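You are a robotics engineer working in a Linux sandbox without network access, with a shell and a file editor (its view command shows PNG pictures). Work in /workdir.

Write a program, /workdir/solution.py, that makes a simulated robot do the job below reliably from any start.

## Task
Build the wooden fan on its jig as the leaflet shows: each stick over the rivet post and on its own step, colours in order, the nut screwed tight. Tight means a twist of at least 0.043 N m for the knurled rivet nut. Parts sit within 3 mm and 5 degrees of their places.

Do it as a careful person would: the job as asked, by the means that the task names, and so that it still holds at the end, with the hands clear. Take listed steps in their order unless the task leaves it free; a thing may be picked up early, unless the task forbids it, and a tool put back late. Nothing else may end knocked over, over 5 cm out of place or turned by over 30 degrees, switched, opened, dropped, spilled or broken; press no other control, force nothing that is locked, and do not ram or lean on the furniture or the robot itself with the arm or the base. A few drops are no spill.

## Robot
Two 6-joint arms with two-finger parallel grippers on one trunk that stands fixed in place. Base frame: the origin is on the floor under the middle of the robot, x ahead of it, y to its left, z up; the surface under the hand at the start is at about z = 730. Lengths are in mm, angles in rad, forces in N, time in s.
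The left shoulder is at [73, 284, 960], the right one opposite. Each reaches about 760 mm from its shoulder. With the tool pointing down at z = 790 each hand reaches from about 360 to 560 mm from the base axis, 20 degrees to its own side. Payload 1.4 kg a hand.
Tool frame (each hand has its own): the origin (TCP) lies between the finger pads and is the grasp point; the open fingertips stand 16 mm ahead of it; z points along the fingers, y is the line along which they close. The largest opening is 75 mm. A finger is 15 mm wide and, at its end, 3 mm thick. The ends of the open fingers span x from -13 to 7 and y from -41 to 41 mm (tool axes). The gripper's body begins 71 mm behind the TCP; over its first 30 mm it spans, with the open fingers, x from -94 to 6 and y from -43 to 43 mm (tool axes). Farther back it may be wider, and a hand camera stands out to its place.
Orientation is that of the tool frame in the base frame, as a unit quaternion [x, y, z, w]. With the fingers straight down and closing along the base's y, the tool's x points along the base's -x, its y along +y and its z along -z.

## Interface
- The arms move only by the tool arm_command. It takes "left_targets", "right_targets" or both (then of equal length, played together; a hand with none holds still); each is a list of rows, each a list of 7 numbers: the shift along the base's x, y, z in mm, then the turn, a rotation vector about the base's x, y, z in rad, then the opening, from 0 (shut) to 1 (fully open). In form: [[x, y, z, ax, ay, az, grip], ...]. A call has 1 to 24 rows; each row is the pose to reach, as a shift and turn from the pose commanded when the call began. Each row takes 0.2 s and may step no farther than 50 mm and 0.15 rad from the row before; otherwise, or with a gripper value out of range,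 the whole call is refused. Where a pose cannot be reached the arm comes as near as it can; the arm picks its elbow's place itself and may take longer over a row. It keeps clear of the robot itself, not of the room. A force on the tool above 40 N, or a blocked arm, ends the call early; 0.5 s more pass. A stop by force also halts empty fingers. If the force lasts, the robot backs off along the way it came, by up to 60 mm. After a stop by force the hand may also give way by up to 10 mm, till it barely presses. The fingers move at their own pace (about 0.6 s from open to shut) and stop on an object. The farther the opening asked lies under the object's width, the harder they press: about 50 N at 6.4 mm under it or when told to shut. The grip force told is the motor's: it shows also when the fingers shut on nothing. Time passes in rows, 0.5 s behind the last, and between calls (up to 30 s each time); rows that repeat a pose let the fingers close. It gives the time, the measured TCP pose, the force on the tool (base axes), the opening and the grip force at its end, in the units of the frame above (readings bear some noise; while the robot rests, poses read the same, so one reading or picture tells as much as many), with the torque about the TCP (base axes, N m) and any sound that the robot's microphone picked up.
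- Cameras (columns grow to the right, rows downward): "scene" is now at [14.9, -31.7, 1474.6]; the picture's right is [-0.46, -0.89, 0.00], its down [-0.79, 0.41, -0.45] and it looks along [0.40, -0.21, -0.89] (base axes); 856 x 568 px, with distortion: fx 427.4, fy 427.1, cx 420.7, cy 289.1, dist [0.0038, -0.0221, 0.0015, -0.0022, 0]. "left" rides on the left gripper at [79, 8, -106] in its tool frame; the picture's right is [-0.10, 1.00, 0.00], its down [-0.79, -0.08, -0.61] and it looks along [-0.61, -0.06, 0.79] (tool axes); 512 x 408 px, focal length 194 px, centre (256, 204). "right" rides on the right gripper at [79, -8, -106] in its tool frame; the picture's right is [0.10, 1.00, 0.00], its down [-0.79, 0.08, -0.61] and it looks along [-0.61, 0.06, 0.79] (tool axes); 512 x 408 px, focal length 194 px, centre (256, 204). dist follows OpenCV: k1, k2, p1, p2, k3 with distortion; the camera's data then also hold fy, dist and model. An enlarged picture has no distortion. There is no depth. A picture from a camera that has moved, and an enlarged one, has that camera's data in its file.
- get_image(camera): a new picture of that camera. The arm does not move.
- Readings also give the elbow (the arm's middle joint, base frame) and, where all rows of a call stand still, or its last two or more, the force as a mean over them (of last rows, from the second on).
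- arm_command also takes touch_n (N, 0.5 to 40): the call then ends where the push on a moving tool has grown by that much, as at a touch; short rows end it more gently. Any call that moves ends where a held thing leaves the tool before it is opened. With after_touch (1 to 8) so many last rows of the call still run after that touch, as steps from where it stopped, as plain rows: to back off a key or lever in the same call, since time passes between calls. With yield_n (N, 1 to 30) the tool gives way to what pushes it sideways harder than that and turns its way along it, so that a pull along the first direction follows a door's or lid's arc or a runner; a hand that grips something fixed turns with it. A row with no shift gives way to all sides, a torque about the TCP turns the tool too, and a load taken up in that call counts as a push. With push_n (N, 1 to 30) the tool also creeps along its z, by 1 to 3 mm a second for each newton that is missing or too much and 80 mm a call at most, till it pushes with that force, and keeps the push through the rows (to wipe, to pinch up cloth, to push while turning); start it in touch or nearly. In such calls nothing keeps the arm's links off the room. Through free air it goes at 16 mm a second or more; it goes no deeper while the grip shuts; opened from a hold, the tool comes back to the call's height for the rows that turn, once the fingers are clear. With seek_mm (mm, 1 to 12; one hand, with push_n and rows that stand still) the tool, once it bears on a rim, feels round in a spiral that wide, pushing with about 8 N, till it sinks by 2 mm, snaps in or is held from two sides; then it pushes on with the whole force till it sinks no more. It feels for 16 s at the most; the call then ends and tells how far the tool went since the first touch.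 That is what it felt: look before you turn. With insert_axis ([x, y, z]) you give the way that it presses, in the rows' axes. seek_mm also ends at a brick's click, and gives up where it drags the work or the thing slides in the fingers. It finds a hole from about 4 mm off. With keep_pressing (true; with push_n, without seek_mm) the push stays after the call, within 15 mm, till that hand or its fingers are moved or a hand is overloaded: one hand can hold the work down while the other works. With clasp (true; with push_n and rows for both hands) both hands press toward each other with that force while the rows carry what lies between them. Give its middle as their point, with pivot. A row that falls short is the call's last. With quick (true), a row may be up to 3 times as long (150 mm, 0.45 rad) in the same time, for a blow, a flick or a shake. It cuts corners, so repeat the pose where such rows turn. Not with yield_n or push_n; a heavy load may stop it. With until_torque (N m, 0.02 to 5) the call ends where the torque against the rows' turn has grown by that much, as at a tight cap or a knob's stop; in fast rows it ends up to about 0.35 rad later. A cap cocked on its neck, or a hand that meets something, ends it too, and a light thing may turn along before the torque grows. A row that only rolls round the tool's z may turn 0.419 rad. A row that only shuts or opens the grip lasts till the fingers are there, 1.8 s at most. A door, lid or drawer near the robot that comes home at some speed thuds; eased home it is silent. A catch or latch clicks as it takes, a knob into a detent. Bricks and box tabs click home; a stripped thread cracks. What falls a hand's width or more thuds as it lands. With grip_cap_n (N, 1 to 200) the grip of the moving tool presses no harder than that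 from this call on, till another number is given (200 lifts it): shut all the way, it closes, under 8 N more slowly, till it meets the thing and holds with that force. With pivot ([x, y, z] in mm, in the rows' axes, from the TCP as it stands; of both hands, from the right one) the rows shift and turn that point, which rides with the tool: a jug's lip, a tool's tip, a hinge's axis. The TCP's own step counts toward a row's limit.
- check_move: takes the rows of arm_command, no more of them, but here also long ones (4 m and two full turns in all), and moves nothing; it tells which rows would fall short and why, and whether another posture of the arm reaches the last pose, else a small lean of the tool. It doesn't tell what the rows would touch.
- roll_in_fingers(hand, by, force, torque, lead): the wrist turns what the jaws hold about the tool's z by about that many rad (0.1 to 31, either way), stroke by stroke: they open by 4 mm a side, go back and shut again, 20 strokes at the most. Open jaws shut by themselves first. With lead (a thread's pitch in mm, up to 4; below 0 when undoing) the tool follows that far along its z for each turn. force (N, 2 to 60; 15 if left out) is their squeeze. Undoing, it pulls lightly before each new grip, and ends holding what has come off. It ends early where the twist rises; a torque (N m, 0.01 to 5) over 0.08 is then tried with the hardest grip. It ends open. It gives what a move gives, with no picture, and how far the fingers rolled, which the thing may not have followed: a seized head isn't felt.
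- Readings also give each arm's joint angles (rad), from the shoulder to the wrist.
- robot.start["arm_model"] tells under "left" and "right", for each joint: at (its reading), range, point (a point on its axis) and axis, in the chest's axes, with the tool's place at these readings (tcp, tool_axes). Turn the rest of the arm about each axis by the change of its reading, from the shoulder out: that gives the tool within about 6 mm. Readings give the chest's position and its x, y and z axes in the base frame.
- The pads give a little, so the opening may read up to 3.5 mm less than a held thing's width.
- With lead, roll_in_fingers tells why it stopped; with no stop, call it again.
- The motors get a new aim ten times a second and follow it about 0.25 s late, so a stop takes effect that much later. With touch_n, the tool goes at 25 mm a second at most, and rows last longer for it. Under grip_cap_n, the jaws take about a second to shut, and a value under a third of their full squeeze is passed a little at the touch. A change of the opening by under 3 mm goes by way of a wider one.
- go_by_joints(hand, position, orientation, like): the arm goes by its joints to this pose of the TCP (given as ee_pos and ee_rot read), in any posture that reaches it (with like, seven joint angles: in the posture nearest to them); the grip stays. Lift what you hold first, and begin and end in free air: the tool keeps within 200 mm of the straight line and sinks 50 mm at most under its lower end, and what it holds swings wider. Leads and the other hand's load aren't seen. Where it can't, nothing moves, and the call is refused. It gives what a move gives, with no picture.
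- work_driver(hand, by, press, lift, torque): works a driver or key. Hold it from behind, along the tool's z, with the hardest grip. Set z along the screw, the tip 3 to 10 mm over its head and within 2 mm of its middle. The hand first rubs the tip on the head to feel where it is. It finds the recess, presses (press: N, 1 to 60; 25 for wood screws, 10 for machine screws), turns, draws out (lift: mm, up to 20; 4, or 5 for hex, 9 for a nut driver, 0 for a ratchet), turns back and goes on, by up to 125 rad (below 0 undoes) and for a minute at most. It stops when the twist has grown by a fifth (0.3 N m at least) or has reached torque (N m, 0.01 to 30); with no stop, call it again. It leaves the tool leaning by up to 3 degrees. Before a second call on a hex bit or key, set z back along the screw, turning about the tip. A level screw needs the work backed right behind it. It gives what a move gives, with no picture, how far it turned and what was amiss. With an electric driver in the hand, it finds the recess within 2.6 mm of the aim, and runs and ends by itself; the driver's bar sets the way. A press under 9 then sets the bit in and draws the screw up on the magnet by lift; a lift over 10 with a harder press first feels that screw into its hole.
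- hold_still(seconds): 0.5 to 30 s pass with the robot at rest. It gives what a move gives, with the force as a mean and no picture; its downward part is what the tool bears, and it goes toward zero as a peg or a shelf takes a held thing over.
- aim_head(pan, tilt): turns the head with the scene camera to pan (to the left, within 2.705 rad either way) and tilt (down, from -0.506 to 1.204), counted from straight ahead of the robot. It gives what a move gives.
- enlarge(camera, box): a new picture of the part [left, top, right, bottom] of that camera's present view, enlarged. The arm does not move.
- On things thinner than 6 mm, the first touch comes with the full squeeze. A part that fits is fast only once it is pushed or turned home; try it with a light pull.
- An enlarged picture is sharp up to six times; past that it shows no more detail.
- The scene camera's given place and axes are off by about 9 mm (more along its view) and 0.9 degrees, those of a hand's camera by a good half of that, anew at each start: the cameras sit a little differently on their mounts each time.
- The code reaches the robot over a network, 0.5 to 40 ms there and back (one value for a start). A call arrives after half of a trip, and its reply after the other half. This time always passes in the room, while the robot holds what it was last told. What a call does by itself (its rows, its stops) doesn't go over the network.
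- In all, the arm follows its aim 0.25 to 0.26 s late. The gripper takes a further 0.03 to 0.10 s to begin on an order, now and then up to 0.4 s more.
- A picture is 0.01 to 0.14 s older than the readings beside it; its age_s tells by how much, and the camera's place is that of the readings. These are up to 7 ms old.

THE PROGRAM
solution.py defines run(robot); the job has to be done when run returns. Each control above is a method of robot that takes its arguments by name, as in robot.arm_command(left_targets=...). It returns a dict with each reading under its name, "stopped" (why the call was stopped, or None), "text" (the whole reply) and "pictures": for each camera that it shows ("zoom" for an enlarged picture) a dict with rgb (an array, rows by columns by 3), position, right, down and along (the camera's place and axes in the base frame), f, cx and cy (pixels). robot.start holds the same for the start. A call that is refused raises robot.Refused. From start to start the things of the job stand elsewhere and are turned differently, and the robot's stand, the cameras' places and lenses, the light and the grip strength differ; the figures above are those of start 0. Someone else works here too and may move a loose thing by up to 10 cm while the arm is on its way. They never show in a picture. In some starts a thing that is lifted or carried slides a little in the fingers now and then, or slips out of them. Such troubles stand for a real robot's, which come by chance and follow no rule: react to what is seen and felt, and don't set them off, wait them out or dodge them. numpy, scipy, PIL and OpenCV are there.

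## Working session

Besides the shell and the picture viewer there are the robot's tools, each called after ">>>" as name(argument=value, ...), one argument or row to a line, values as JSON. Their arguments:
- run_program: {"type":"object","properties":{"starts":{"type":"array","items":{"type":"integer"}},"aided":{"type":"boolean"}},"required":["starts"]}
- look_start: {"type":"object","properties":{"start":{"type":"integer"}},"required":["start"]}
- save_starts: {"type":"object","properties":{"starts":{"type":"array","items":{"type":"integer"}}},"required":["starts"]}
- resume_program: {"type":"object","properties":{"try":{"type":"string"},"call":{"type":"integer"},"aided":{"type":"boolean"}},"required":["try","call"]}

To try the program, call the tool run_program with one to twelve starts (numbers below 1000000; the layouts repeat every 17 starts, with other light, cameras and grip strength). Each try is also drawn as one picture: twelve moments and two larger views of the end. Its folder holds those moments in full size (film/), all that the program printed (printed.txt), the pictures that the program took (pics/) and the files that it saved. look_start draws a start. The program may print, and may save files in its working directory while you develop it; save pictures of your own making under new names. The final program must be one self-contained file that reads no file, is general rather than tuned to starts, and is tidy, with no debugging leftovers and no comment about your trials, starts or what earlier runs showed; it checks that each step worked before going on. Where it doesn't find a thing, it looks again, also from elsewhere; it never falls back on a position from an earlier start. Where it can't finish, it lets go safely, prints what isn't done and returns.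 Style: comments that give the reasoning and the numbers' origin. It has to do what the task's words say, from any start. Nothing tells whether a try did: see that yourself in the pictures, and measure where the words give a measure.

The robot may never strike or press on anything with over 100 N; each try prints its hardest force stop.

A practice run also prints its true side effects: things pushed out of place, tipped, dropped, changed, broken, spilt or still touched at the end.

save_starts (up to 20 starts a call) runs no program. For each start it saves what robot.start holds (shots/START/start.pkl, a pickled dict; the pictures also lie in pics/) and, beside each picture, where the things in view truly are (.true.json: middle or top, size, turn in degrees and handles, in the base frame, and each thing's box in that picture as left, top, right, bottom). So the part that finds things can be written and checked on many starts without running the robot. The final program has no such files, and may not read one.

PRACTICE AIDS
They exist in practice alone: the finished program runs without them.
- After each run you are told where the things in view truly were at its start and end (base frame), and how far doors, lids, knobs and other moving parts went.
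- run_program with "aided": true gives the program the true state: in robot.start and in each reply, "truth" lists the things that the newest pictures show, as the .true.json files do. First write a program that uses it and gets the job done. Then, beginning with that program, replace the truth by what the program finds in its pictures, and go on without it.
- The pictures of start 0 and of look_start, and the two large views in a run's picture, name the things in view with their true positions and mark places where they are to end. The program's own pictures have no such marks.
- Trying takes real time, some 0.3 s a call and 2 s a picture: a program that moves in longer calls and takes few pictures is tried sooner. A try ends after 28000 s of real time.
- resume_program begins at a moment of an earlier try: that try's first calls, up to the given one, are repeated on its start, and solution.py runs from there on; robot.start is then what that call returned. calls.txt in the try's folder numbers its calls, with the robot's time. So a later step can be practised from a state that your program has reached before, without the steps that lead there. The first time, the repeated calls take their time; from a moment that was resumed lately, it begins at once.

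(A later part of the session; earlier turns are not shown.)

```bash
cd /workdir && cat src/40_world* src/45_search* 
```

```text
# ------------------------------------------------------------------------------------------
# What is known of the arms' errors and of the things' poses: one Kalman filter over them all.
# ------------------------------------------------------------------------------------------

OFFSET_DOUBT = np.diag((np.array([0.8, 0.8, 1.2, 3.5, 2.5, 3.5]) * DEGREE) ** 2)
SHIFT_DOUBT = doubt(2.5, 2.5, 0.5, 0.5)
LEFTOVER_DOUBT = doubt(2.0, 2.0, 0.6, 0.6)  # sag, which changes with the posture
PLAY_DOUBT = doubt(0.4, 0.4, 0.15, 0.15)  # play, which changes with any move


class Thing:
    """pose is in the axes of what carries the thing (an arm or the jig), else in the base frame."""

    def __init__(self, name, kind, strayed=False):
        self.name, self.kind, self.strayed = name, kind, strayed  # strayed: it may lie just as it fell
        self.pose, self.carrier, self.came_from, self.times_laid = None, None, None, 0

    @property
    def shape(self):
        return self.kind.shape

    @property
    def opening(self):
        """How wide the fingers come down on it; what has fallen often lies close to something else."""
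        return self.kind.width + (9 if self.strayed else 19)

    @property
    def lies_flat(self):
        """Whether the fingers may find no room under a thin part, as they do on a rack."""
        on_rack = not self.strayed and abs(self.pose[2, 3] + self.kind.bottom - RAILS) < 3
        return self.kind.ends < self.kind.bottom and not on_rack

    @property
    def place(self):
        return self.carrier.place @ self.pose if self.carrier else self.pose

    @property
    def bulk(self):
        return [apply(self.place, body) for body in self.shape.bulk]


def first_doubt(arm):
    """Whatever its joints' offsets, an arm reads nearly the true place straight ahead of its shoulder."""
    ahead, mix = hand([350, arm.base[1], 800]), np.eye(18)
    mix[6:9, :6] = -arm.leverage(ahead[:3, 3], arm.solve(ahead))[:3, :6]
    return mix @ block_diag(OFFSET_DOUBT, SHIFT_DOUBT, LEFTOVER_DOUBT) @ mix.T


class World:
    def __init__(self, arms):
        self.arms, self.things = arms, []
        self.doubt = block_diag(*map(first_doubt, arms))

    def slot(self, owner):
        """Where an arm's errors, or a thing's pose, stand in the state."""
        if owner in self.arms:
            return 18 * self.arms.index(owner) + np.arange(18)
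        return 18 * len(self.arms) + 6 * self.things.index(owner) + np.arange(6)

    def put(self, thing, place, spread):
        """Sets a thing's pose anew, forgetting what was known of it."""
        if thing not in self.things:
            self.things.append(thing)
            self.doubt = np.pad(self.doubt, (0, 6))
        thing.pose, thing.carrier, slot = place, None, self.slot(thing)
        self.doubt[slot], self.doubt[:, slot] = 0, 0
        self.doubt[np.ix_(slot, slot)] = spread

    def forget(self, thing):
        slot = self.slot(thing)
        self.doubt = np.delete(np.delete(self.doubt, slot, axis=0), slot, axis=1)
        self.things.remove(thing)

    def loosen(self, thing, spread):
        self.doubt[np.ix_(self.slot(thing), self.slot(thing))] += spread

    def fade(self, arm):
        """The leftover holds for one posture: the farther the arm has gone, the less of it stays."""
        moved = length(arm.joints - arm.seen_at)
        keep, slot = np.exp(-moved), self.slot(arm)[12:]
        self.doubt[slot] *= keep
        self.doubt[:, slot] *= keep
        self.doubt[np.ix_(slot, slot)] += (1 - keep ** 2) * LEFTOVER_DOUBT + (moved > 0.002) * PLAY_DOUBT
        arm.leftover, arm.seen_at = keep * arm.leftover, arm.joints

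    def effect(self, arm, thing):
        """How errors of the state displace a thing as this arm's camera sees it."""
        effect = np.zeros((6, len(self.doubt)))
        effect[:, self.slot(thing)] = np.eye(6)
        effect[:, self.slot(arm)] = -arm.leverage(thing.pose[:3, 3])
        return effect

    def expect(self, arm, thing):
        self.fade(arm)
        effect = self.effect(arm, thing)
        return effect @ self.doubt @ effect.T

    def learn(self, arm, thing, fit):
        prior = self.expect(arm, thing)
        gain = self.doubt @ self.effect(arm, thing).T @ np.linalg.inv(prior)
        seen = inverse(arm.place) @ fit.pose
        change = gain @ fit.step
        self.doubt -= gain @ (prior - fit.doubt) @ gain.T
        self.doubt = (self.doubt + self.doubt.T) / 2
        for each in self.arms:
            errors = np.r_[each.offsets, each.shift, each.leftover] + change[self.slot(each)]
            each.offsets, each.shift, each.leftover = errors.reshape(3, 6)
        for each in self.things:
            if not each.carrier:
                each.pose = stepped(each.pose, change[self.slot(each)])
        # The update is linear; the leftover takes up the rest, so that the hand lies
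        # toward the thing exactly as it was seen.
        arm.leftover += step_between(arm.place @ pose(WRIST), thing.pose @ inverse(seen) @ pose(WRIST))



# ------------------------------------------------------------------------------------------
# Searching a wide view for likely places of things. The edge fit has the last word.
# ------------------------------------------------------------------------------------------

# The hue of each stick's wood (degrees), with its cream diamonds taken as white. Guards have none.
COLOURS = {"guard": None, "red": -4, "orange": 21, "yellow": 56, "green": 135, "blue": 223}


def stick_colour(view, place):
    """The name of a stick's colour, or None where too little of it shows."""
    # Each diamond is compared with the wood right next to it, which lies in the same shade.
    cream, plain = (apply(place, np.outer(xs, X)) for xs in (DIAMONDS, DIAMONDS - DIAMOND_PITCH / 2))
    seen = view.sees(cream) & view.sees(plain)
    if seen.sum() < 3:
        return None
    shares = view.colour(plain[seen]) / (view.colour(cream[seen]) + 1)
    share = shares[np.argsort(shares.min(axis=1))[:3]].mean(axis=0)  # those least paled by glare
    tint = share @ np.exp(1j * np.array([0, 120, 240]) * DEGREE)
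    if abs(tint) < 0.27 * (1 - share.min()):
        return "guard"
    return max(list(COLOURS)[1:], key=lambda name: np.cos(np.angle(tint) - COLOURS[name] * DEGREE))


def is_white(view, points):
    colour = np.median(view.colour(points), axis=0)
    return colour.min() > 0.7 * colour.max()


class Chart:
    """A view laid out on a level plane, at one pixel a millimetre: rows along x, columns along y."""

    HEIGHT = 745.0  # between the table and the sticks on their racks

    def __init__(self, view):
        self.view, self.corner = view, np.array([STAND[1, 0], view.eye[1] - 420, self.HEIGHT])
        points = self.corner + np.moveaxis(np.indices((600, 840, 1)), 0, -1)[:, :, 0]
        steep = unit(view.eye - points)[..., 2] > 0.5  # flatter views are blurred and full of glare
        self.known = (view.sees(points) & steep).astype(np.uint8)
        # In logarithms, a difference between neighbours does not depend on the light.
        tone = np.log(cv2.GaussianBlur(view.colour(points), (0, 0), 0.8) + 6)
        self.pale, self.golden = tone.min(axis=2), tone[..., :2].min(axis=2) - tone[..., 2]

    def place(self, view, cell, z, yaw=0.0):
        """The pose at height z that shows in this cell, by a newer estimate of the same view."""
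        pixels = self.view.project(self.corner + np.r_[cell, 0] + [0 * X, turn(yaw * Z) @ X])
        middle, ahead = view.on_plane(pixels, z)
        return level(middle, np.arctan2(*(ahead - middle)[1::-1]))

    def spots(self, image, width, contrast, areas, longest):
        """The cells and areas of patches that are less wide than width and stand out by contrast."""
        disc = cv2.getStructuringElement(cv2.MORPH_ELLIPSE, (width, width))
        above = cv2.morphologyEx(image, cv2.MORPH_TOPHAT, disc)
        # Cut off at half their height, strong patches keep their true size.
        marked = (above > np.maximum(contrast, cv2.dilate(above, np.ones((5, 5))) / 2)) * self.known
        _, _, boxes, middles = cv2.connectedComponentsWithStats(marked, connectivity=4)
        right = (boxes[:, 4] > areas[0]) & (boxes[:, 4] < areas[1]) & (boxes[:, 2:4].max(axis=1) < longest)
        return middles[right, ::-1], boxes[right, 4]

    def sticks(self, leeway):
        """The end cells of each row of seven diamonds; they grow toward the tip.

        leeway is the share by which a row may look longer or shorter than on a rack.
        """
        cells, areas = self.spots(self.pale, 13, 0.15, (10, 110), 18)
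        apart, rows = length(cells[:, None] - cells) / np.ptp(DIAMONDS), []
        for first, last in np.argwhere(np.abs(apart - 1) < leeway):
            off = length(np.linspace(cells[first], cells[last], 7)[:, None] - cells)
            row = off.argmin(axis=1)
            if off.min(axis=1).max() < 1.5 + 3.5 * leeway and areas[row[4:]].sum() > areas[row[:3]].sum():
                rows.append(cells[[first, last]])
        return rows

    def stick_poses(self, view, ends, slopes):
        """The poses of a stick with its row of diamonds between these cells, at each slope that fits."""
        pixels, row = self.view.project(self.corner + np.c_[ends, [0, 0]]), np.ptp(DIAMONDS)
        poses = []
        for slope in slopes:
            # Along the lines of sight, only one height gives the row its length.
            tries = [view.on_plane(pixels, z + np.array([[-0.5], [0.5]]) * row * np.sin(slope))
                     for z in np.arange(TABLE + 2 + row * abs(np.sin(slope)) / 2, PLATE + 45)]
            first, last = min(tries, key=lambda pair: abs(length(pair[1] - pair[0]) - row))
            if abs(length(last - first) - row) < 4:
                poses.append(level((first + last) / 2, np.arctan2(*(last - first)[1::-1]))
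                             @ pose(rotation=turn(-slope * Y)) @ pose(-DIAMONDS[3] * X))
        return poses

    def small_parts(self, kind):
        if kind is WASHER_KIND:
            return self.spots(self.pale, 21, 0.2, (90, 330), 24)[0]
        return self.spots(self.golden, 31, 0.25, (70, 900), 75)[0]

    def plates(self):
        """Middle cells and yaws where a plate is paler than what lies round it and than its steps."""
        coarse, half = 4, 60
        known, pale = (cv2.resize(np.float32(image), None, None, 1 / coarse, 1 / coarse, cv2.INTER_AREA)
                       for image in (self.known, self.pale * self.known))
        across = np.moveaxis(np.mgrid[-half:half + 1, -half:half + 1, :1], 0, -1)[:, :, 0]
        yaws, scores, best = np.arange(0, 360, 6) * DEGREE, [], []
        for yaw in yaws:
            points = coarse * across @ turn(yaw * Z)
            outside = (np.abs(points) - (PLATE_TOP[2] - PLATE_MIDDLE))[..., :2].max(axis=-1)
            x, y, _ = np.moveaxis(points + PLATE_MIDDLE, -1, 0)
            steps = (np.abs(np.hypot(x, y) - 138) < 10) & (np.abs(np.arctan2(y, x)) < STEP_ANGLES[0])
            means = []
            for part in ((outside < 0) & (outside > -20), (outside > 0) & (outside < 20), steps):
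                total, share = (cv2.filter2D(image, -1, np.float32(part / part.sum()),
                                             borderType=cv2.BORDER_CONSTANT) for image in (pale, known))
                means.append(np.where(share > 0.5, total / np.maximum(share, 0.5), np.nan))
            rim, around, steps = means
            scores.append(np.nan_to_num(np.minimum(rim - around, (rim - steps) / 2)))
        scores = np.array(scores)
        for _ in range(3):
            at, row, column = np.unravel_index(np.argmax(scores), scores.shape)
            best.append((coarse * (np.array([row, column]) + 0.5), yaws[at]))
            scores[np.cos(yaws - yaws[at]) > 0.9, max(row - 15, 0):row + 15, max(column - 15, 0):column + 15] = 0
        return best
```

```bash
cd /workdir && cat src/50_plan* src/55_eyes* 
```

```text
# ------------------------------------------------------------------------------------------
# Choosing the arm and the grip. Costs have no unit; 1 is "a little awkward".
# ------------------------------------------------------------------------------------------

CRUISE = 835.0  # the TCP's height on its way: the fingertips pass 30 mm over the standing post
STAND = np.array([[-300, -430, 0], [140, 430, 893]], float)  # what the shoulders are mounted on
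# Points round the palm and the camera's bracket, from where check_move finds the stand;
# the last one lies under the camera and keeps its view free.
HAND_CORNERS = np.array([[x, side * y, z] for side in (-1, 1) for x, y, z in (
    *((x, 82, z) for x in (-104, -40, 25) for z in (-70, -130)), (-104, 27, -70), (120, 25, -140), (85, 15, -80))])
# What comes lowest when the hand leans: the edge of the gripper's body, or the camera.
HAND_EDGES = np.array([[x, side * y, z] for side in (-1, 0, 1) for x, y, z in ((-94, 43, -71), (120, 25, -140))])
# Between the fingertips and that edge: the fingers' backs and the face of the palm.
HAND_BACK = np.array([[TIP_BACK - 0.9 * (TIP - z), y, z] for z in (-15, -30, -45, -60) for y in (-25, -12, 12, 25)]
                     + [[-85, y, -71] for y in np.linspace(-43, 43, 7)])
HANDOVER = 4.0  # the cost of laying a part down and taking it up anew


def gaps(places, points, corners):
    """How near points that ride on each of many poses come to the upright box round the corners."""
    points = points @ np.swapaxes(places[..., :3, :3], -1, -2) + places[..., None, :3, 3]
    outside = np.maximum(corners.min(axis=0) - points, points - corners.max(axis=0))
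    return length(np.maximum(outside, 0)).min(axis=-1)


def clearances(places, points, obstacles):
    """The gaps to each of the obstacles, which are given as (pose, corners)."""
    return np.array([gaps(inverse(place) @ places, points, corners) for place, corners in obstacles])


def clear_of_stand(tool):
    """The pose, moved ahead till the hand and its camera have room to pass the stand."""
    while gaps(tool, HAND_CORNERS, STAND) < 20:
        tool = pose(3 * X) @ tool
    return tool


def strain(arm, tools):
    """Grows as the joints near their limits on the way down to these poses; endless beyond them."""
    joints = arm.solve(np.array([pose(up * Z - arm.shift[:3]) @ tools for up in (0, 45)])) - arm.offsets
    room = np.minimum(joints - LOWEST, HIGHEST - joints).min(axis=0)
    # What the arm could still stretch: sag and the joints' offsets can use up some 20 mm of it.
    slack = (UPPER_ARM + FOREARM) * (1 - np.cos(joints[..., 2].min(axis=0) / 2))
    stand = gaps(tools, HAND_CORNERS, STAND)
    possible = (room.min(axis=-1) > 0.04) & (slack > 12) & (stand > 10)
    room = np.maximum(room, 0.04)
    cost = (np.sum(0.06 / room / (room + 0.15), axis=-1) + (28 / np.maximum(slack, 12)) ** 2
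            + np.clip(35 - stand, 0, None) ** 2 / 150)
    # Two hands with their cameras need some 280 mm between their wrists.
    wrists = (tools @ pose(WRIST))[..., :2, 3]
    cost += np.clip(280 - length(wrists - apply(arm.other.rest, WRIST)[:2]), 0, None) / 5
    # Beyond the stand and the outermost thing there may be a wall, and one of glass does not
    # show. The forearm's end stands some 60 mm out from the wrist.
    wall = max(arm.sign * arm.base[1] + arm.room, STAND[1, 1])
    outward = (arm.sign * (tools[..., 1, :3] @ HAND_CORNERS.T + tools[..., 1, 3:])).max(axis=-1)
    cost += np.clip(outward - wall - 50, 0, None) / 8 + np.clip(arm.sign * wrists[..., 1] + 60 - wall, 0, None) / 2.5
    for tool in arm.shunned:
        apart = ((tools - tool) @ np.c_[HAND_CORNERS[::4], np.ones(len(HAND_CORNERS[::4]))].T)[..., :2, :]
        cost += 6 * np.exp(-np.mean(apart ** 2, axis=(-1, -2)) / 35 ** 2)
    return np.where(possible, cost, np.inf)


def bumping(tools, obstacles):
    """Grows as the leaning hand comes near something on the table; endless where it would touch."""
    room = (tools[..., 2, :3] @ HAND_EDGES.T + tools[..., 2, 3:]).min(axis=-1) - TABLE - 10
    low = (room > 0) & (room < 55)  # nothing on the table stands higher
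    near = clearances(tools[low], np.vstack([HAND_EDGES, HAND_BACK]), obstacles)
    room[low] = np.minimum(room[low], near.min(axis=0))
    return np.where(room > 2, np.clip(10 - room, 0, None) ** 2 / 8, np.inf)


def taking(arms, kind, places, obstacles, flat=True):
    """The cost of each arm and grip on a part at these places.

    On a floor, a rolled hand grips badly; on a rack, a shifted one may meet a rail.
    """
    tools = places[..., None, :, :] @ kind.grips
    costs = kind.costs + bumping(tools, obstacles) + 4 * np.abs(kind.rolls if flat else kind.shifts)
    return np.array([costs + strain(arm, tools) for arm in arms])


def finger_room(thing, tools, points, obstacles):
    """The gaps between points on the fingers and each obstacle that reaches up to their ends."""
    floor = apply(thing.pose, thing.kind.corners)[:, 2].min()
    ends = floor + max(thing.kind.ends - thing.kind.bottom, 0 if thing.strayed else -np.inf)
    high = [apply(*obstacle)[:, 2].max() > ends - 1 for obstacle in obstacles]
    return clearances(tools, points, obstacles)[high]


def free_spots(kind, obstacles, table):
    """Poses on the known part of the table where a part can lie with room for the fingers."""
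    (near, right), (far, left) = table
    yaws = np.arange(0, 360, 10 if kind.folds == 1 else 360) * DEGREE
    spots = np.array([level([x, y, TABLE - kind.bottom], yaw) @ pose(-kind.at * X)
                      for x in np.arange(near, far, 15) for y in np.arange(right, left, 30)
                      for yaw in yaws])
    outline = along(contour(kind.corners, 1000 * Z), 12)[:, :3]
    for obstacle in obstacles:
        spots = spots[clearances(spots, outline, [obstacle])[0] > 20]
    points = (spots @ np.c_[outline, np.ones(len(outline))].T)[:, :2].transpose(0, 2, 1)
    return spots[np.all((points > table[0]) & (points < table[1]), axis=(1, 2))]


def plan(arms, thing, goals, jig, obstacles, table):
    """How best to get a part to one of the goals: (cost, arm, grip, goal, whether that is all).

    Where no grip serves both ends, the goal is a spot on the table from which another does.
    """
    kind = thing.kind
    near = finger_room(thing, thing.pose @ kind.grips, np.vstack(fingers(thing.opening, 0, 0, 6)), obstacles)
    crowding = np.sum(np.clip(12 - near, 0, None) ** 2, axis=0) / 12
    take = (taking(arms, kind, thing.pose, obstacles, thing.lies_flat) + crowding)[:, None]
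    tools = jig @ goals[:, None] @ kind.grips
    # Facing along the fan, the camera has the whole jig in view. Its -x is where the tool faces.
    facing = (1 + tools[..., :3, 0] @ jig[:3, 0]) * (kind.folds > 1)
    # The flatter the view, the more an error of distance shifts the nut, whose hole can't be seen.
    flat = 6 * kind.costs * (kind is NUT_KIND)
    put = np.array([strain(arm, tools) for arm in arms]) + facing + flat + bumping(tools, obstacles)
    options = [(take + put, goals, True)]
    spots = free_spots(kind, obstacles, table) if (take + put).min() > HANDOVER + 2 else []
    if len(spots):
        onward = (taking(arms, kind, spots, obstacles) + put.min(axis=1, keepdims=True)).min(axis=(0, 2))
        tools = spots[:, None] @ kind.grips
        lay = np.array([strain(arm, tools) for arm in arms]) + bumping(tools, obstacles)
        options.append((take + lay + onward[:, None] + HANDOVER * (1 + 3 * thing.times_laid), spots, False))
    costs, ends, direct = min(options, key=lambda option: option[0].min())
    arm, end, grip = np.unravel_index(np.argmin(costs), costs.shape)
    return costs.min(), arms[arm], kind.grips[grip], ends[end], direct


def viewpoints(arms, jig):
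    """Three arms and tool poses over the post that face different ways, the easiest first."""
    choices = []
    for yaw in np.arange(-120, 121, 40) * DEGREE:
        tools = [jig @ level(yaw=yaw) @ hand([30, 0, CRUISE - PLATE], 0, pitch * DEGREE) for pitch in (0, 16)]
        choices.append(min(((strain(arm, tool) + abs(yaw), arm, tool) for arm in arms for tool in tools),
                           key=lambda choice: choice[0]))
    return [choice[1:] for choice in sorted(choices, key=lambda choice: choice[0])[:3] if choice[0] < np.inf]


def best_stroke(arms, axis):
    """The arm, the grip and the yaws (from, to) for the easiest long turn about an upright axis."""
    yaws, strokes = np.arange(0, 540, 15) * DEGREE, []
    for arm in arms:
        for pitch in (-8, 0, 8, 16):
            grip = NUT_KIND.grip(0, pitch * DEGREE, 0)
            costs = strain(arm, np.array([axis @ level(yaw=yaw) @ grip for yaw in yaws]))
            strokes += [(costs[end:end + span + 1].max() + (pitch / 8) ** 2 + 50 / span,
                         arm, grip, yaws[end + span], yaws[end])
                        for end in range(24) for span in range(3, 12)]
    cost, *stroke = min(strokes, key=lambda stroke: stroke[0])
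    if cost == np.inf:
        raise Trouble("neither arm can turn the nut")
    return stroke


# ------------------------------------------------------------------------------------------
# Finding and measuring things with the hand cameras.
# ------------------------------------------------------------------------------------------

KINDS = {"post": POST_KIND, "washer": WASHER_KIND, "nut": NUT_KIND,
         **dict.fromkeys(COLOURS, STICK_KIND), "guard": GUARD_KIND}
SMALL_PARTS = {"post", "washer", "nut"}
ANYWHERE = doubt(30, 8, 4, 10)  # a part that may lie on the table, the jig or a rack
# The share of its edge points that must lie on real edges to count as seeing a thing: where it
# can hardly be missing, where it is expected, and where none was expected.
GOOD, FAIR, SURE = 0.6, 0.7, 0.8


class Eyes:
    def __init__(self, robot):
        self.arms = [Arm(robot, "left"), Arm(robot, "right")]
        self.arms[0].other, self.arms[1].other = self.arms[::-1]
        self.world = World(self.arms)
        self.jig, self.racks = Thing("jig", JIG_KIND), []
        self.handled = set()  # the names of the parts that have been picked up, and so may have fallen
        self.vain_rounds = 0  # how often in a row looking round has not shown what is needed

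    @property
    def enough(self):
        """What is half hidden fits less well, so a search asks for less when it has been in vain."""
        return SURE - 0.045 * bool(self.vain_rounds)

    def fitted(self):
        return [thing for thing in self.world.things if thing.carrier is self.jig]

    def loose(self, name):
        return [thing for thing in self.world.things if thing.name == name and not thing.carrier]

    def views(self, arm, pictures, hidden_by=(), bodies=()):
        bodies = [*bodies, *(apply(arm.place, body) for body in gripper_bulk(arm.width)),
                  *(body for thing in hidden_by if thing for body in thing.bulk)]
        return [View(picture, arm.place @ arm.mount, bodies) for picture in pictures]

    def close_up(self, arm, thing, margin):
        corners = thing.kind.corners
        if thing.carrier is arm:
            corners = corners[corners[:, 0] < 40]
        return arm.photograph(apply(thing.place, corners), margin)

    def calibrate(self, arm):
        """Finds where the camera sits on the hand from where it sees the open fingertips."""
        tips = end_of(fingers(arm.width, -14, 0.65, 8.3), TIP - 24, arm.mount[:3, 3])
        view = View(arm.photograph(apply(arm.place, tips.lines[0][:, :3]), 16), arm.mount)
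        fit = max((best_fit([view], tips, pose(z * Z), doubt(8, 5, 0.3, 0.5), 16, keep=5)
                   for z in range(-12, 13, 6)), key=lambda fit: fit.quality)
        # A fit on a finger's ridge instead of its outline gets three quarters of the edges.
        arm.calibrated = fit.quality > 0.86
        if arm.calibrated:
            arm.mount = inverse(fit.pose) @ arm.mount

    def built_jig(self, arm, picture, place):
        """The jig's shape with what is built on it: the sticks hide some edges and add their own."""
        built = [apply(place @ thing.pose, body) for thing in self.fitted() for body in thing.shape.bulk]
        view = View(picture, arm.place @ arm.mount, built)
        bare = self.jig.shape.edges(view.eye)
        marks = STICK_KIND.shape.edges(view.eye)
        marks = marks[(marks[:, 0] > 155) | (np.abs(marks[:, 1]) < 6) & (marks[:, 0] > 65)][::3]
        return Shape([bare[view.sees(apply(place, bare[:, :3]))]] + [
            np.c_[apply(thing.pose, marks[:, :3]), marks[:, 3:] @ thing.pose[:3, :3].T]
            for thing in self.fitted() if thing.name in COLOURS], play=0.2 + 0.03 * len(self.fitted()))

    def locate(self, arm, thing, picture, radius, yaws=(0.0,)):
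        """Measures a loose thing near where it is thought to be; tells whether it was there."""
        self.world.loosen(thing, doubt(radius / 4, 0.01, 0.01, 0.2 + np.ptp(yaws) / DEGREE / 4))
        prior, views = self.world.expect(arm, thing), self.views(arm, [picture], [arm.held])
        shape = self.built_jig(arm, picture, thing.pose) if thing is self.jig else thing.shape
        radius += 2 * np.sqrt(max(prior[0, 0], prior[1, 1]))
        fit = best_fit(views, shape, thing.pose, prior, radius, yaws)
        if fit.quality < SURE:  # an error of tilt or height distorts what the scan compares
            fits = [best_fit(views, shape, thing.pose, 4 * prior, radius, yaws, lift=z) for z in (-8, -4, 4, 8)]
            fit = max(fit, *fits, Fit(views, shape, thing.pose, prior, 8, fit.step), key=lambda fit: fit.quality)
        # Close up, glare can spoil a hue; so it only counts where a neighbour may have been fitted.
        other = (thing.name in COLOURS and length(fit.step[:2]) > 10
                 and stick_colour(views[0], fit.pose) not in (None, thing.name))
        if fit.quality < FAIR or other:
            return False
        self.world.learn(arm, thing, fit)
        return True

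    def reconsider(self, arm, nut, picture):
        """From afar, a lying nut looks much alike from all sides, and much like one that stands."""
        views, prior = self.views(arm, [picture]), self.trial(arm, nut.pose, doubt(4, 4, 2, 10))
        standing = best_fit(views, NUT, level(nut.pose[:3, 3] + NUT_HEIGHT * Z), prior, 12)
        if standing.quality > 0.88:
            nut.kind, nut.pose = NUT_KIND, level(standing.pose[:3, 3])
            raise Trouble("the nut stands, though it seemed to lie")
        # It is fitted with its hole toward the camera. If no dark spot shows there, that is the dome.
        yaws = yaw_of(arm.place @ DOWN) + np.arange(-90, 90, 15) * DEGREE
        place = max((best_fit(views, nut.shape, level(nut.pose[:3, 3], yaw), prior, 8) for yaw in yaws),
                    key=lambda fit: fit.quality).pose
        middle, face = (views[0].colour(apply(place @ nut.kind.fall, spun([(r, -NUT_HEIGHT) for r in radii]))).sum(axis=1)
                        for radii in ((1, 2, 3), (5, 7)))
        place = place @ level(yaw=np.pi * (np.percentile(middle, 5) > 0.5 * np.median(face)))
        if place[:3, 0] @ nut.pose[:3, 0] < 0.9:
            nut.pose = place
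            raise Trouble("the nut lies otherwise than it seemed")

    def measure(self, arm, thing, pictures, prior, radius=3.0, hidden_by=(), shape=None, start=pose()):
        """Fits a thing that rides on an arm or the jig; start and the doubt are in its own axes."""
        axes = np.kron(np.eye(2), thing.place[:3, :3])
        return best_fit(self.views(arm, pictures, hidden_by), shape or thing.shape, thing.place @ start,
                        axes @ prior @ axes.T, radius)

    def trial(self, arm, place, spread):
        """The doubt in the pose of a new thing as the arm's camera sees it."""
        lever, slot = arm.leverage(place[:3, 3]), self.world.slot(arm)
        return spread + lever @ self.world.doubt[np.ix_(slot, slot)] @ lever.T

    def recognise(self, arm, views, thing, fit):
        """Takes a fit for this thing, if it agrees with what is known of it."""
        prior, step = self.world.expect(arm, thing), step_between(thing.pose, fit.pose)
        agrees = step @ np.linalg.solve(prior + fit.doubt, step) < 30  # chi square, six numbers
        if agrees:
            self.world.learn(arm, thing, Fit(views, fit.shape, thing.pose, prior, 1.0, step))
        return agrees

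    def search(self, arm, missing, thorough):
        """Takes in what a wide view shows: the jig, all sticks, and the missing small parts.

        A thorough search also looks for those that have fallen over.
        """
        picture = arm.panorama()
        self.world.fade(arm)
        chart = Chart(self.views(arm, [picture], [arm.held])[0])
        # Sticks show an arm's errors best and so come first, unless some may lie on a moved jig.
        if not self.fitted():
            self.find_sticks(arm, picture, chart)
        self.find_jig(arm, picture, chart)
        if self.jig in self.world.things:
            if self.fitted():
                self.find_sticks(arm, picture, chart)
            for name in sorted(missing & SMALL_PARTS, reverse=True):
                self.find_small_parts(arm, picture, chart, name, KINDS[name])
            for name, kind in TOPPLED.items():
                if thorough and name in missing and not self.loose(name):
                    self.find_small_parts(arm, picture, chart, name, kind)

    def find_jig(self, arm, picture, chart):
        spread = doubt(30, 0.3, 0.05, 10)
        for cell, yaw in chart.plates():
            place = chart.place(self.views(arm, [picture])[0], cell, PLATE, yaw) @ pose(-PLATE_MIDDLE)
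            views, prior = self.views(arm, [picture], [arm.held]), self.trial(arm, place, spread)
            shape = self.built_jig(arm, picture, place)
            steps = scan(views[0], shape, place, 30, np.arange(-6, 7, 3) * DEGREE, 3)[0]
            fit = max((Fit(views, shape, place, prior, reach, step)
                       for step in steps for reach in (5, 14)), key=lambda fit: fit.quality)
            if fit.quality > FAIR and fit.count > 100:
                if self.jig not in self.world.things or not self.recognise(arm, views, self.jig, fit):
                    self.world.put(self.jig, place, spread)
                    self.world.learn(arm, self.jig, fit)
                return

    def find_sticks(self, arm, picture, chart):
        # A stick that has fallen may lie at a slope, and higher or lower than on its rack.
        leeway, slopes = (0.45, np.arange(-21, 22, 7) * DEGREE) if self.handled else (0.2, [])
        for ends in chart.sticks(leeway):
            views, yaw = self.views(arm, [picture], [arm.held]), np.arctan2(*(ends[1] - ends[0])[::-1])
            on_rack = chart.place(views[0], ends.mean(axis=0), STICK_LEVEL, yaw) @ pose(-DIAMONDS[3] * X)
            tries = [(best_fit(views, STICK_KIND.shape, place, self.trial(arm, place, ANYWHERE), 4), place)
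                     for place in [on_rack, *chart.stick_poses(views[0], ends, slopes)]]
            fit, place = max(tries, key=lambda each: each[0].quality - 0.2 * abs(each[1][2, 0]))
            name = stick_colour(views[0], fit.pose)
            if fit.quality < self.enough or not name or self.in_fan(fit.pose):
                continue
            if any(self.recognise(arm, views, twin, each) for twin in self.loose(name) for each, _ in tries):
                continue
            for twin in self.loose(name):
                if length(twin.pose[:2, 3] - fit.pose[:2, 3]) < 30:
                    self.world.forget(twin)
            # Until something has been picked up, a stick most likely lies on a rack's rails.
            stick = Thing(name, KINDS[name])
            self.world.put(stick, raised(place, STICK_KIND.bottom - stick.kind.bottom), doubt(30, 0.7, 0.3, 10))
            stick.strayed = bool(self.handled) or not self.recognise(arm, views, stick, fit)
            if stick.strayed:
                self.world.put(stick, place, ANYWHERE)
                self.world.learn(arm, stick, fit)
            else:
                self.racks.append(stick.pose)

    def in_fan(self, place):
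        """Whether a stick at this place is one of those fitted: these lie 30 mm apart at their steps."""
        ends = [0 * X, 137 * X]
        return any(length((apply(stick.place, ends) - apply(place, ends))[:, :2]).max() < 10
                   for stick in self.fitted() if stick.name in COLOURS)

    def find_small_parts(self, arm, picture, chart, name, kind):
        lying, fallen = isinstance(kind, Toppled), name in self.handled
        spread = doubt(30, 8, 6 if lying else 4 if fallen and self.fitted() else 0.3, 30)
        yaws = np.arange(0, 90, 15) * DEGREE if kind is POST_KIND else (0.0,)
        for cell in chart.small_parts(kind):
            views, tries = self.views(arm, [picture], [arm.held]), []
            for floor in (PLATE - 6, PLATE + 10, PLATE + 25)[:3 if fallen else 1]:
                # What stands out is the top of a washer or nut, but the lower half of the post.
                top = floor - kind.bottom
                place = raised(chart.place(views[0], cell, max(top, PLATE)), min(top - PLATE, 0))
                # On the fan, a bare outline fits too many things.
                highest = self.floors(place)[1]
                if self.taken(place, name, lying) or floor > highest or lying and highest > RAILS:
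                    continue
                starts = [place]
                if lying:
                    steps = scan(views[0], kind.shape, place, 14, np.arange(0, 360, 8) * DEGREE, 3)[0]
                    starts = [stepped(place, step) @ slope for step in steps for slope in kind.slopes]
                tries += [(best_fit(views, kind.shape, start, self.trial(arm, start, spread), 3 if lying else 14, yaws),
                           start) for start in starts]
            if not tries:
                continue
            fit, place = max(tries, key=lambda each: each[0].quality)
            whole = views[0].sees(apply(fit.pose, kind.corners)).all()
            white = is_white(views[0], apply(fit.pose, kind.patch))
            if fit.quality >= self.enough and whole and white == (kind is WASHER_KIND):
                # From afar, the size of so small a thing tells its distance poorly.
                z = np.clip(fit.pose[2, 3] + kind.bottom, *self.floors(fit.pose)) - kind.bottom
                way = views[0].on_plane(views[0].project(fit.pose[:3, 3]), z) - fit.pose[:3, 3]
                if not self.taken(pose(way) @ fit.pose, name, lying):
                    part = Thing(name, kind, fallen)
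                    self.world.put(part, place, spread)
                    self.world.learn(arm, part, fit)
                    part.pose = pose(way) @ part.pose
                    self.world.loosen(part, doubt(4, 5, 0.01, 3))

    def floors(self, place):
        """The lowest and the highest that a part can lie at a place: on the table, a rack or the fan."""
        if gaps(inverse(self.jig.pose) @ place, np.zeros((1, 3)), slab(PLATE_TOP + 99 * Z, 198)) > 0:
            return TABLE, RAILS
        return TABLE, max([RAILS] + [stick.place[2, 3] for stick in self.fitted() if stick.name in COLOURS])

    def taken(self, place, name, lying):
        """Whether what shows at a place is out of reach, a small part already known, or likely a pin.

        Only what has fallen, and can't be mistaken for them, is looked for among the jig's pins and next to the post.
        """
        if min(length((place[:3, 3] - arm.base)[:2]) for arm in self.arms) > 660:
            return True
        x, y, _ = apply(inverse(self.jig.pose), place[:3, 3])
        pins = abs(np.hypot(x, y) - 137) < 22 and abs(np.arctan2(y, x)) < STEP_ANGLES[0] + 0.25
        gap = min([np.inf] + [length((thing.place - place)[:2, 3])
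                              for thing in self.world.things if thing.name in SMALL_PARTS])
        return gap < 14 if name in self.handled and (lying or name != "post") else gap < 22 or pins
```

```bash
cd /workdir && cat src/60_hands* 
```

```text
# ------------------------------------------------------------------------------------------
# Picking up and putting in place.
# ------------------------------------------------------------------------------------------

POST_TOP = POST_HEIGHT - SOCKET_DEPTH
# Where to aim, in mm off the measured place, when a part has not gone in at once.
NUDGES = 0.9 * np.array([0 * X, 0 * X, X, -X, Y, -Y])
CLEAR = 55.0  # a lift that takes the fingertips from the plate to above the post
PAD_GIVE = 4.5  # the opening reads up to 3.5 mm under a held thing's width, and is noisy
# The nut goes down by its 1 mm pitch for six turns. Fingers that squeeze it with 24 N slip at
# some 0.2 N m: well over the 0.043 N m asked, and clear of the 0.07 N m that the wrist's own
# friction can show.
NUT_HOME, SQUEEZE, TIGHT = POST_TOP + NUT_HEIGHT - 5.2, 24, 0.115


class Hands(Eyes):
    def __init__(self, robot):
        super().__init__(robot)
        self.checked = True  # whether the last part on the jig has been seen in its place
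        self.hemmed_in = False  # whether the fingers have failed to get round a fallen part
        self.last_turns, self.slips = 0.0, 0  # those on the nut since it is nearly down

    def lose(self, thing):
        self.world.forget(thing)
        raise Trouble(f"the {thing.name} is not where it was")

    def holds(self, arm, kind):
        return kind.width - PAD_GIVE < arm.width < kind.width + 3

    def pick(self, arm, thing, grip):
        kind = thing.kind
        arm.opening = thing.opening
        arm.travel(raised(thing.pose @ grip, 45), CRUISE)
        yaws = np.arange(-4, 5, 2) * DEGREE if kind.folds < 12 else (0.0,)
        picture = self.close_up(arm, thing, 22)
        if not self.locate(arm, thing, picture, 8, yaws):
            if thing.strayed:  # something may hide it from this side
                arm.shunned.append(arm.place)
            self.lose(thing)
        if kind is TOPPLED["nut"]:
            self.reconsider(arm, thing, picture)
        # Over a floor, the fingers are lined up just above it and then set down on it.
        # They then bear with their very ends, so the part is taken a little farther from the front.
        hover = kind.bottom - kind.ends + 2.5 if thing.lies_flat else 0.0
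        grip = grip @ pose(1.5 * bool(hover) * X)
        for _ in range(4):
            arm.settle(raised(thing.pose @ grip, hover))
            if not self.locate(arm, thing, self.close_up(arm, thing, 8), 3):
                arm.shunned.append(arm.place)
                self.lose(thing)
            miss = step_between(raised(thing.pose @ grip, hover), arm.place)
            if length(miss[:2]) < 2.0 and abs(miss[2]) < 1.0:
                break
        self.hemmed_in = thing.strayed  # till the fingers hold it
        if length(miss[:2]) > 5 or miss[2] > 3:  # shutting the fingers there would shove the part
            arm.shunned.append(arm.place)
            raise Trouble(f"the fingers do not get down to the {thing.name}")
        if hover:
            arm.sink(raised(thing.pose @ grip, hover - 5), 1.2)
            arm.set_fingers(0, 15)  # at their full squeeze, they can flick a thin part away
        held = inverse(arm.place) @ thing.pose
        arm.set_fingers(0)
        if not self.holds(arm, kind):
            arm.set_fingers(thing.opening)
            self.lose(thing)
        self.hemmed_in = False
        held[1, 3] = 0  # the fingers have pushed it to their middle
        thing.came_from, thing.pose, thing.carrier, arm.held = thing.pose, held, arm, thing
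        self.handled.add(thing.name)
        arm.move(raised(arm.place, 25))

    def drag(self, arm, thing, grip, way):
        """Presses the shut fingertips on a part and draws it 25 mm along a level way."""
        self.hemmed_in, arm.opening = False, 0
        arm.travel(raised(thing.pose @ grip, 45), CRUISE)
        if not self.locate(arm, thing, self.close_up(arm, thing, 22), 8):
            self.lose(thing)
        # Behind its middle, they roll a round part ahead of them.
        kind, behind = thing.kind, pose(-0.3 * thing.kind.width * way)
        tool = raised(behind @ thing.pose @ grip, 2 * kind.middle - kind.bottom - kind.ends)
        arm.settle(raised(tool, 3))
        arm.sink(raised(tool, -5), 1.2)
        arm.sink(pose(25 * way) @ raised(tool, -5), 4)
        arm.move(raised(arm.place, CLEAR), 8)
        self.world.forget(thing)

    def aim(self, arm, goal):
        """The tool pose that brings the held thing to a pose on the jig."""
        return self.jig.pose @ goal @ inverse(arm.held.pose)

    def miss(self, arm, goal):
        return step_between(self.jig.pose @ goal, arm.held.place)

    def see_jig(self, arm, radius=3.0):
        whole = arm.photograph(self.jig.bulk[0], 10)
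        if not self.locate(arm, self.jig, whole, radius):
            self.lose(self.jig)
        return whole

    def see_held(self, arm, whole, sunk=False):
        """Measures the part in the fingers, where it may have slid or tipped."""
        part = arm.held
        pictures = [self.close_up(arm, part, 14), whole]
        # The sides of the post's foot mirror the plate and often don't show against it.
        shapes = [SUNK_POST, POST][:2 - sunk] if part.kind is POST_KIND else [part.shape]
        fit = max((self.measure(arm, part, pictures, doubt(1.5, 1.2, 1.5, 2), shape=shape) for shape in shapes),
                  key=lambda each: each.quality)
        if fit.quality < (0.85 if part.kind.folds == 1 else 0.68):  # brass shows weak edges
            grasp = pose(apply(inverse(part.pose), (TIP - 3) * Z))
            starts = [grasp @ pose(rotation=turn(tilt * DEGREE * part.pose[1, :3])) @ inverse(grasp)
                      for tilt in range(-15, 16, 5)]
            starts += [pose(-slid * Z) for slid in (5, 10, 15) if part.kind is POST_KIND]
            fits = [self.measure(arm, part, pictures, doubt(4, 3, 3, 2), 12, shape=shapes[0], start=start)
                    for start in starts]
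            fit = max(fit, *fits, key=lambda other: other.quality + 0.1 * (other is fit))
        if fit.quality < GOOD or not self.holds(arm, part.kind):
            raise Trouble(f"the {part.name} is not seen in the fingers")
        part.pose = inverse(arm.place) @ fit.pose

    def see_post(self, arm):
        """The fit of the post's tip, which has half a millimetre of play in its socket."""
        post = self.fitted()[0]
        tip = end_of([SHAFT], POST_HEIGHT - 7, apply(inverse(post.place) @ arm.place, arm.mount[:3, 3]))
        picture = arm.photograph(apply(post.place, SHAFT), 6)
        return self.measure(arm, post, [picture], doubt(0.8, 0.1, 0.1, 0.1), 2.0, [arm.held], tip)

    def arrive(self, arm, mouth):
        """Carries the part to just beyond its mouth, where both are in plain view."""
        arm.travel(raised(self.aim(arm, mouth), 16) @ pose(-16 * X), self.cruise(arm))
        self.see_held(arm, self.see_jig(arm, 8))

    def cruise(self, arm):
        """The post hangs lower from the fingers than the other parts."""
        return CRUISE + 25 * (arm.held.name == "post")

    def line_up(self, arm, goal):
        for _ in range(4):
            arm.settle(self.aim(arm, goal))
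            whole = self.see_jig(arm)
            miss = self.miss(arm, goal)
            if length(miss[:2]) < 1.0 and abs(miss[2]) < 1.5 and abs(miss[5]) < 0.8 * DEGREE:
                break
        return whole

    def engage(self, arm, mouth, depth):
        """Lowers the part from its mouth by depth. The arm is soft, so one that misses rests lightly."""
        is_post, bias = arm.held.kind is POST_KIND, 0 * Z
        for nudge in NUDGES:
            self.line_up(arm, pose(nudge + bias + 2 * Z) @ mouth)
            arm.sink(self.aim(arm, pose(nudge + bias - (depth + 2) * Z) @ mouth), 1.2)
            whole = self.see_jig(arm)
            felt, before = self.miss(arm, mouth)[2], arm.held.pose
            self.see_held(arm, whole, sunk=True)
            seen = self.miss(arm, mouth)
            if max(felt, seen[2]) < -0.4 * depth and length(seen[:2]) < 2.5:
                return
            if is_post and abs(felt) < 3.5:
                # On the rim, the foot tells the error of distance, which lies along the line of sight.
                sight = (arm.held.place - arm.place @ arm.mount)[:3, 3] @ self.jig.pose[:3, :3]
                bias, arm.held.pose = 0.7 * felt * sight * (X + Y) / sight[2], before
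            self.arrive(arm, mouth)
        raise Trouble(f"the {arm.held.name} does not go in")

    def seat_post(self, arm, goal):
        mouth = raised(goal, SOCKET_DEPTH)
        self.arrive(arm, mouth)
        self.engage(arm, mouth, SOCKET_DEPTH)

    def over_post(self, arm, goal):
        """Brings the part to the post; gives the pose in which its underside meets the tip."""
        mouth = raised(goal, POST_TOP - arm.held.kind.bottom - goal[2, 3])
        self.arrive(arm, mouth)
        tip = self.see_post(arm)
        if tip.quality >= GOOD:
            return pose(tip.step[:3] @ self.jig.pose[:3, :3]) @ mouth
        if tip.count >= 20:  # else the part or the fingers hide it
            raise Trouble("the post is not seen in its socket")
        return mouth

    def thread(self, arm, goal):
        mouth = self.over_post(arm, goal)
        # The fingertips reach below the part, so it is let go where they are just clear.
        tips = apply(inverse(arm.held.pose), np.vstack(fingers(arm.width, 0, 0, 3)))
        drop = max(arm.held.kind.bottom - tips[:, 2].min(), 0) + 0.5
        way = mouth[2, 3] - goal[2, 3] - drop
        self.engage(arm, mouth, min(way, 8))
        arm.sink(self.aim(arm, raised(mouth, -way)))

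    def start_nut(self, arm, goal):
        """The thread takes the nut at the first touch; lifting it then would pull the post out."""
        mouth, self.last_turns, self.slips = self.over_post(arm, goal), 0.0, 0
        self.see_held(arm, self.line_up(arm, raised(mouth, 7)))
        self.line_up(arm, raised(mouth, 6))
        try:
            arm.sink(self.aim(arm, raised(mouth, -4)), 1.2)
            arm.move(self.aim(arm, raised(mouth, -3) @ level(yaw=-0.25)))
        except Trouble as trouble:
            print(trouble)

    def let_go(self, arm, place, carrier=None):
        part, arm.held = arm.held, None
        self.world.forget(part)  # so that the parts on the jig stay listed from the bottom up
        self.world.put(part, place, doubt(4, 1, 0.3, 2))
        part.carrier, part.strayed = carrier, False
        arm.set_fingers(part.kind.width + 8)
        arm.move(raised(arm.place, CLEAR), 8)

    def lay_down(self, arm, spot):
        tool = spot @ inverse(arm.held.pose)
        # Fingertips that reach below the part meet the table first.
        tool = raised(tool, max(TABLE - apply(tool, np.vstack(fingers(arm.width, 0, 0, 3)))[:, 2].min(), 0))
        arm.travel(raised(tool, 25), self.cruise(arm))
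        arm.settle(raised(tool, 3))
        arm.sink(raised(tool, -3), 1.2)
        arm.held.times_laid += 1
        self.let_go(arm, spot)

    def offset(self, arm, part):
        """How far a part on the jig lies from its place, as a step; None if it isn't seen there."""
        post, whole = self.fitted()[0], self.see_jig(arm)
        if part is post:
            fit = self.see_post(arm)
        else:
            pictures = [arm.photograph(apply(part.place, ring(12, 0)), 8), whole]
            stump = np.vstack([apply(post.place, ring(2.8, POST_HEIGHT)), apply(part.place, ring(2.8, 0))])
            views = self.views(arm, pictures, bodies=[] if part.kind is NUT_KIND else [stump])
            fit = best_fit(views, part.shape, part.place, doubt(0.6, 3, 0.5, 1.5), 4)
        return fit.step if fit.quality >= GOOD else None

    def tighten(self, arm, nut, grip, first, last):
        """Turns the nut, stroke by stroke, till it is down and the fingers slip on it."""
        middle, binding = (first + last) / 2, 0
        ready = level(nut.pose[2, 3] * Z, middle) @ grip
        arm.opening = NUT_KIND.width + 11
        arm.travel(raised(self.jig.pose @ ready, 30), CRUISE)
        self.see_jig(arm, 8)
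        arm.settle(self.jig.pose @ ready)
        for stroke in range(45):
            step = self.offset(arm, nut)
            if step is None:
                self.checked = False
                raise Trouble("the nut is not seen on the post")
            nut.pose = raised(nut.pose, 0.8 * step[2])
            # Its height is seen to within 1.2 mm. So a nut this low has little more than three
            # turns left, and fingers that went round four times have slipped, felt or not.
            down = nut.pose[2, 3] < NUT_HOME + 2.2
            if down and (self.slips >= 3 or self.last_turns > 4):
                return arm.move(raised(arm.place, CLEAR), 8)
            # Slipping fingers roll off the nut in a long stroke. What twist they show depends
            # on where among the flutes they stop, so the short strokes differ.
            short = binding or self.slips or nut.pose[2, 3] < NUT_HOME + 1.5
            half = min(first - middle, 0.5 + 0.08 * (stroke % 3) if short else np.pi)
            if binding >= 4 and not down:  # a nut that binds while it is still high up is turned back
                half, binding = middle - first, 0
            axis = self.jig.pose @ level(nut.pose[2, 3] * Z)
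            tool = arm.swing(axis, grip, middle, middle + half)
            if length(step_between(tool, arm.place)[:3]) > 3:
                arm.make_up(tool)
            arm.set_fingers(0, SQUEEZE)
            # A little push, counted from where the fingers have shut, keeps the post down in its socket.
            push = 2.5 + np.clip(tool[2, 3] - arm.place[2, 3], 0, 5)
            arm.swing(raised(axis, -push), grip, middle + half, middle - half)
            gripped = self.holds(arm, NUT_KIND)
            binding = binding + 1 if gripped and arm.twist > TIGHT else 0
            self.slips += down and binding > 0
            self.last_turns += (gripped and down) * half / np.pi
            arm.set_fingers(NUT_KIND.width + 11)
            arm.swing(axis, grip, middle - half, middle)
        raise Trouble("the nut does not come tight")
```

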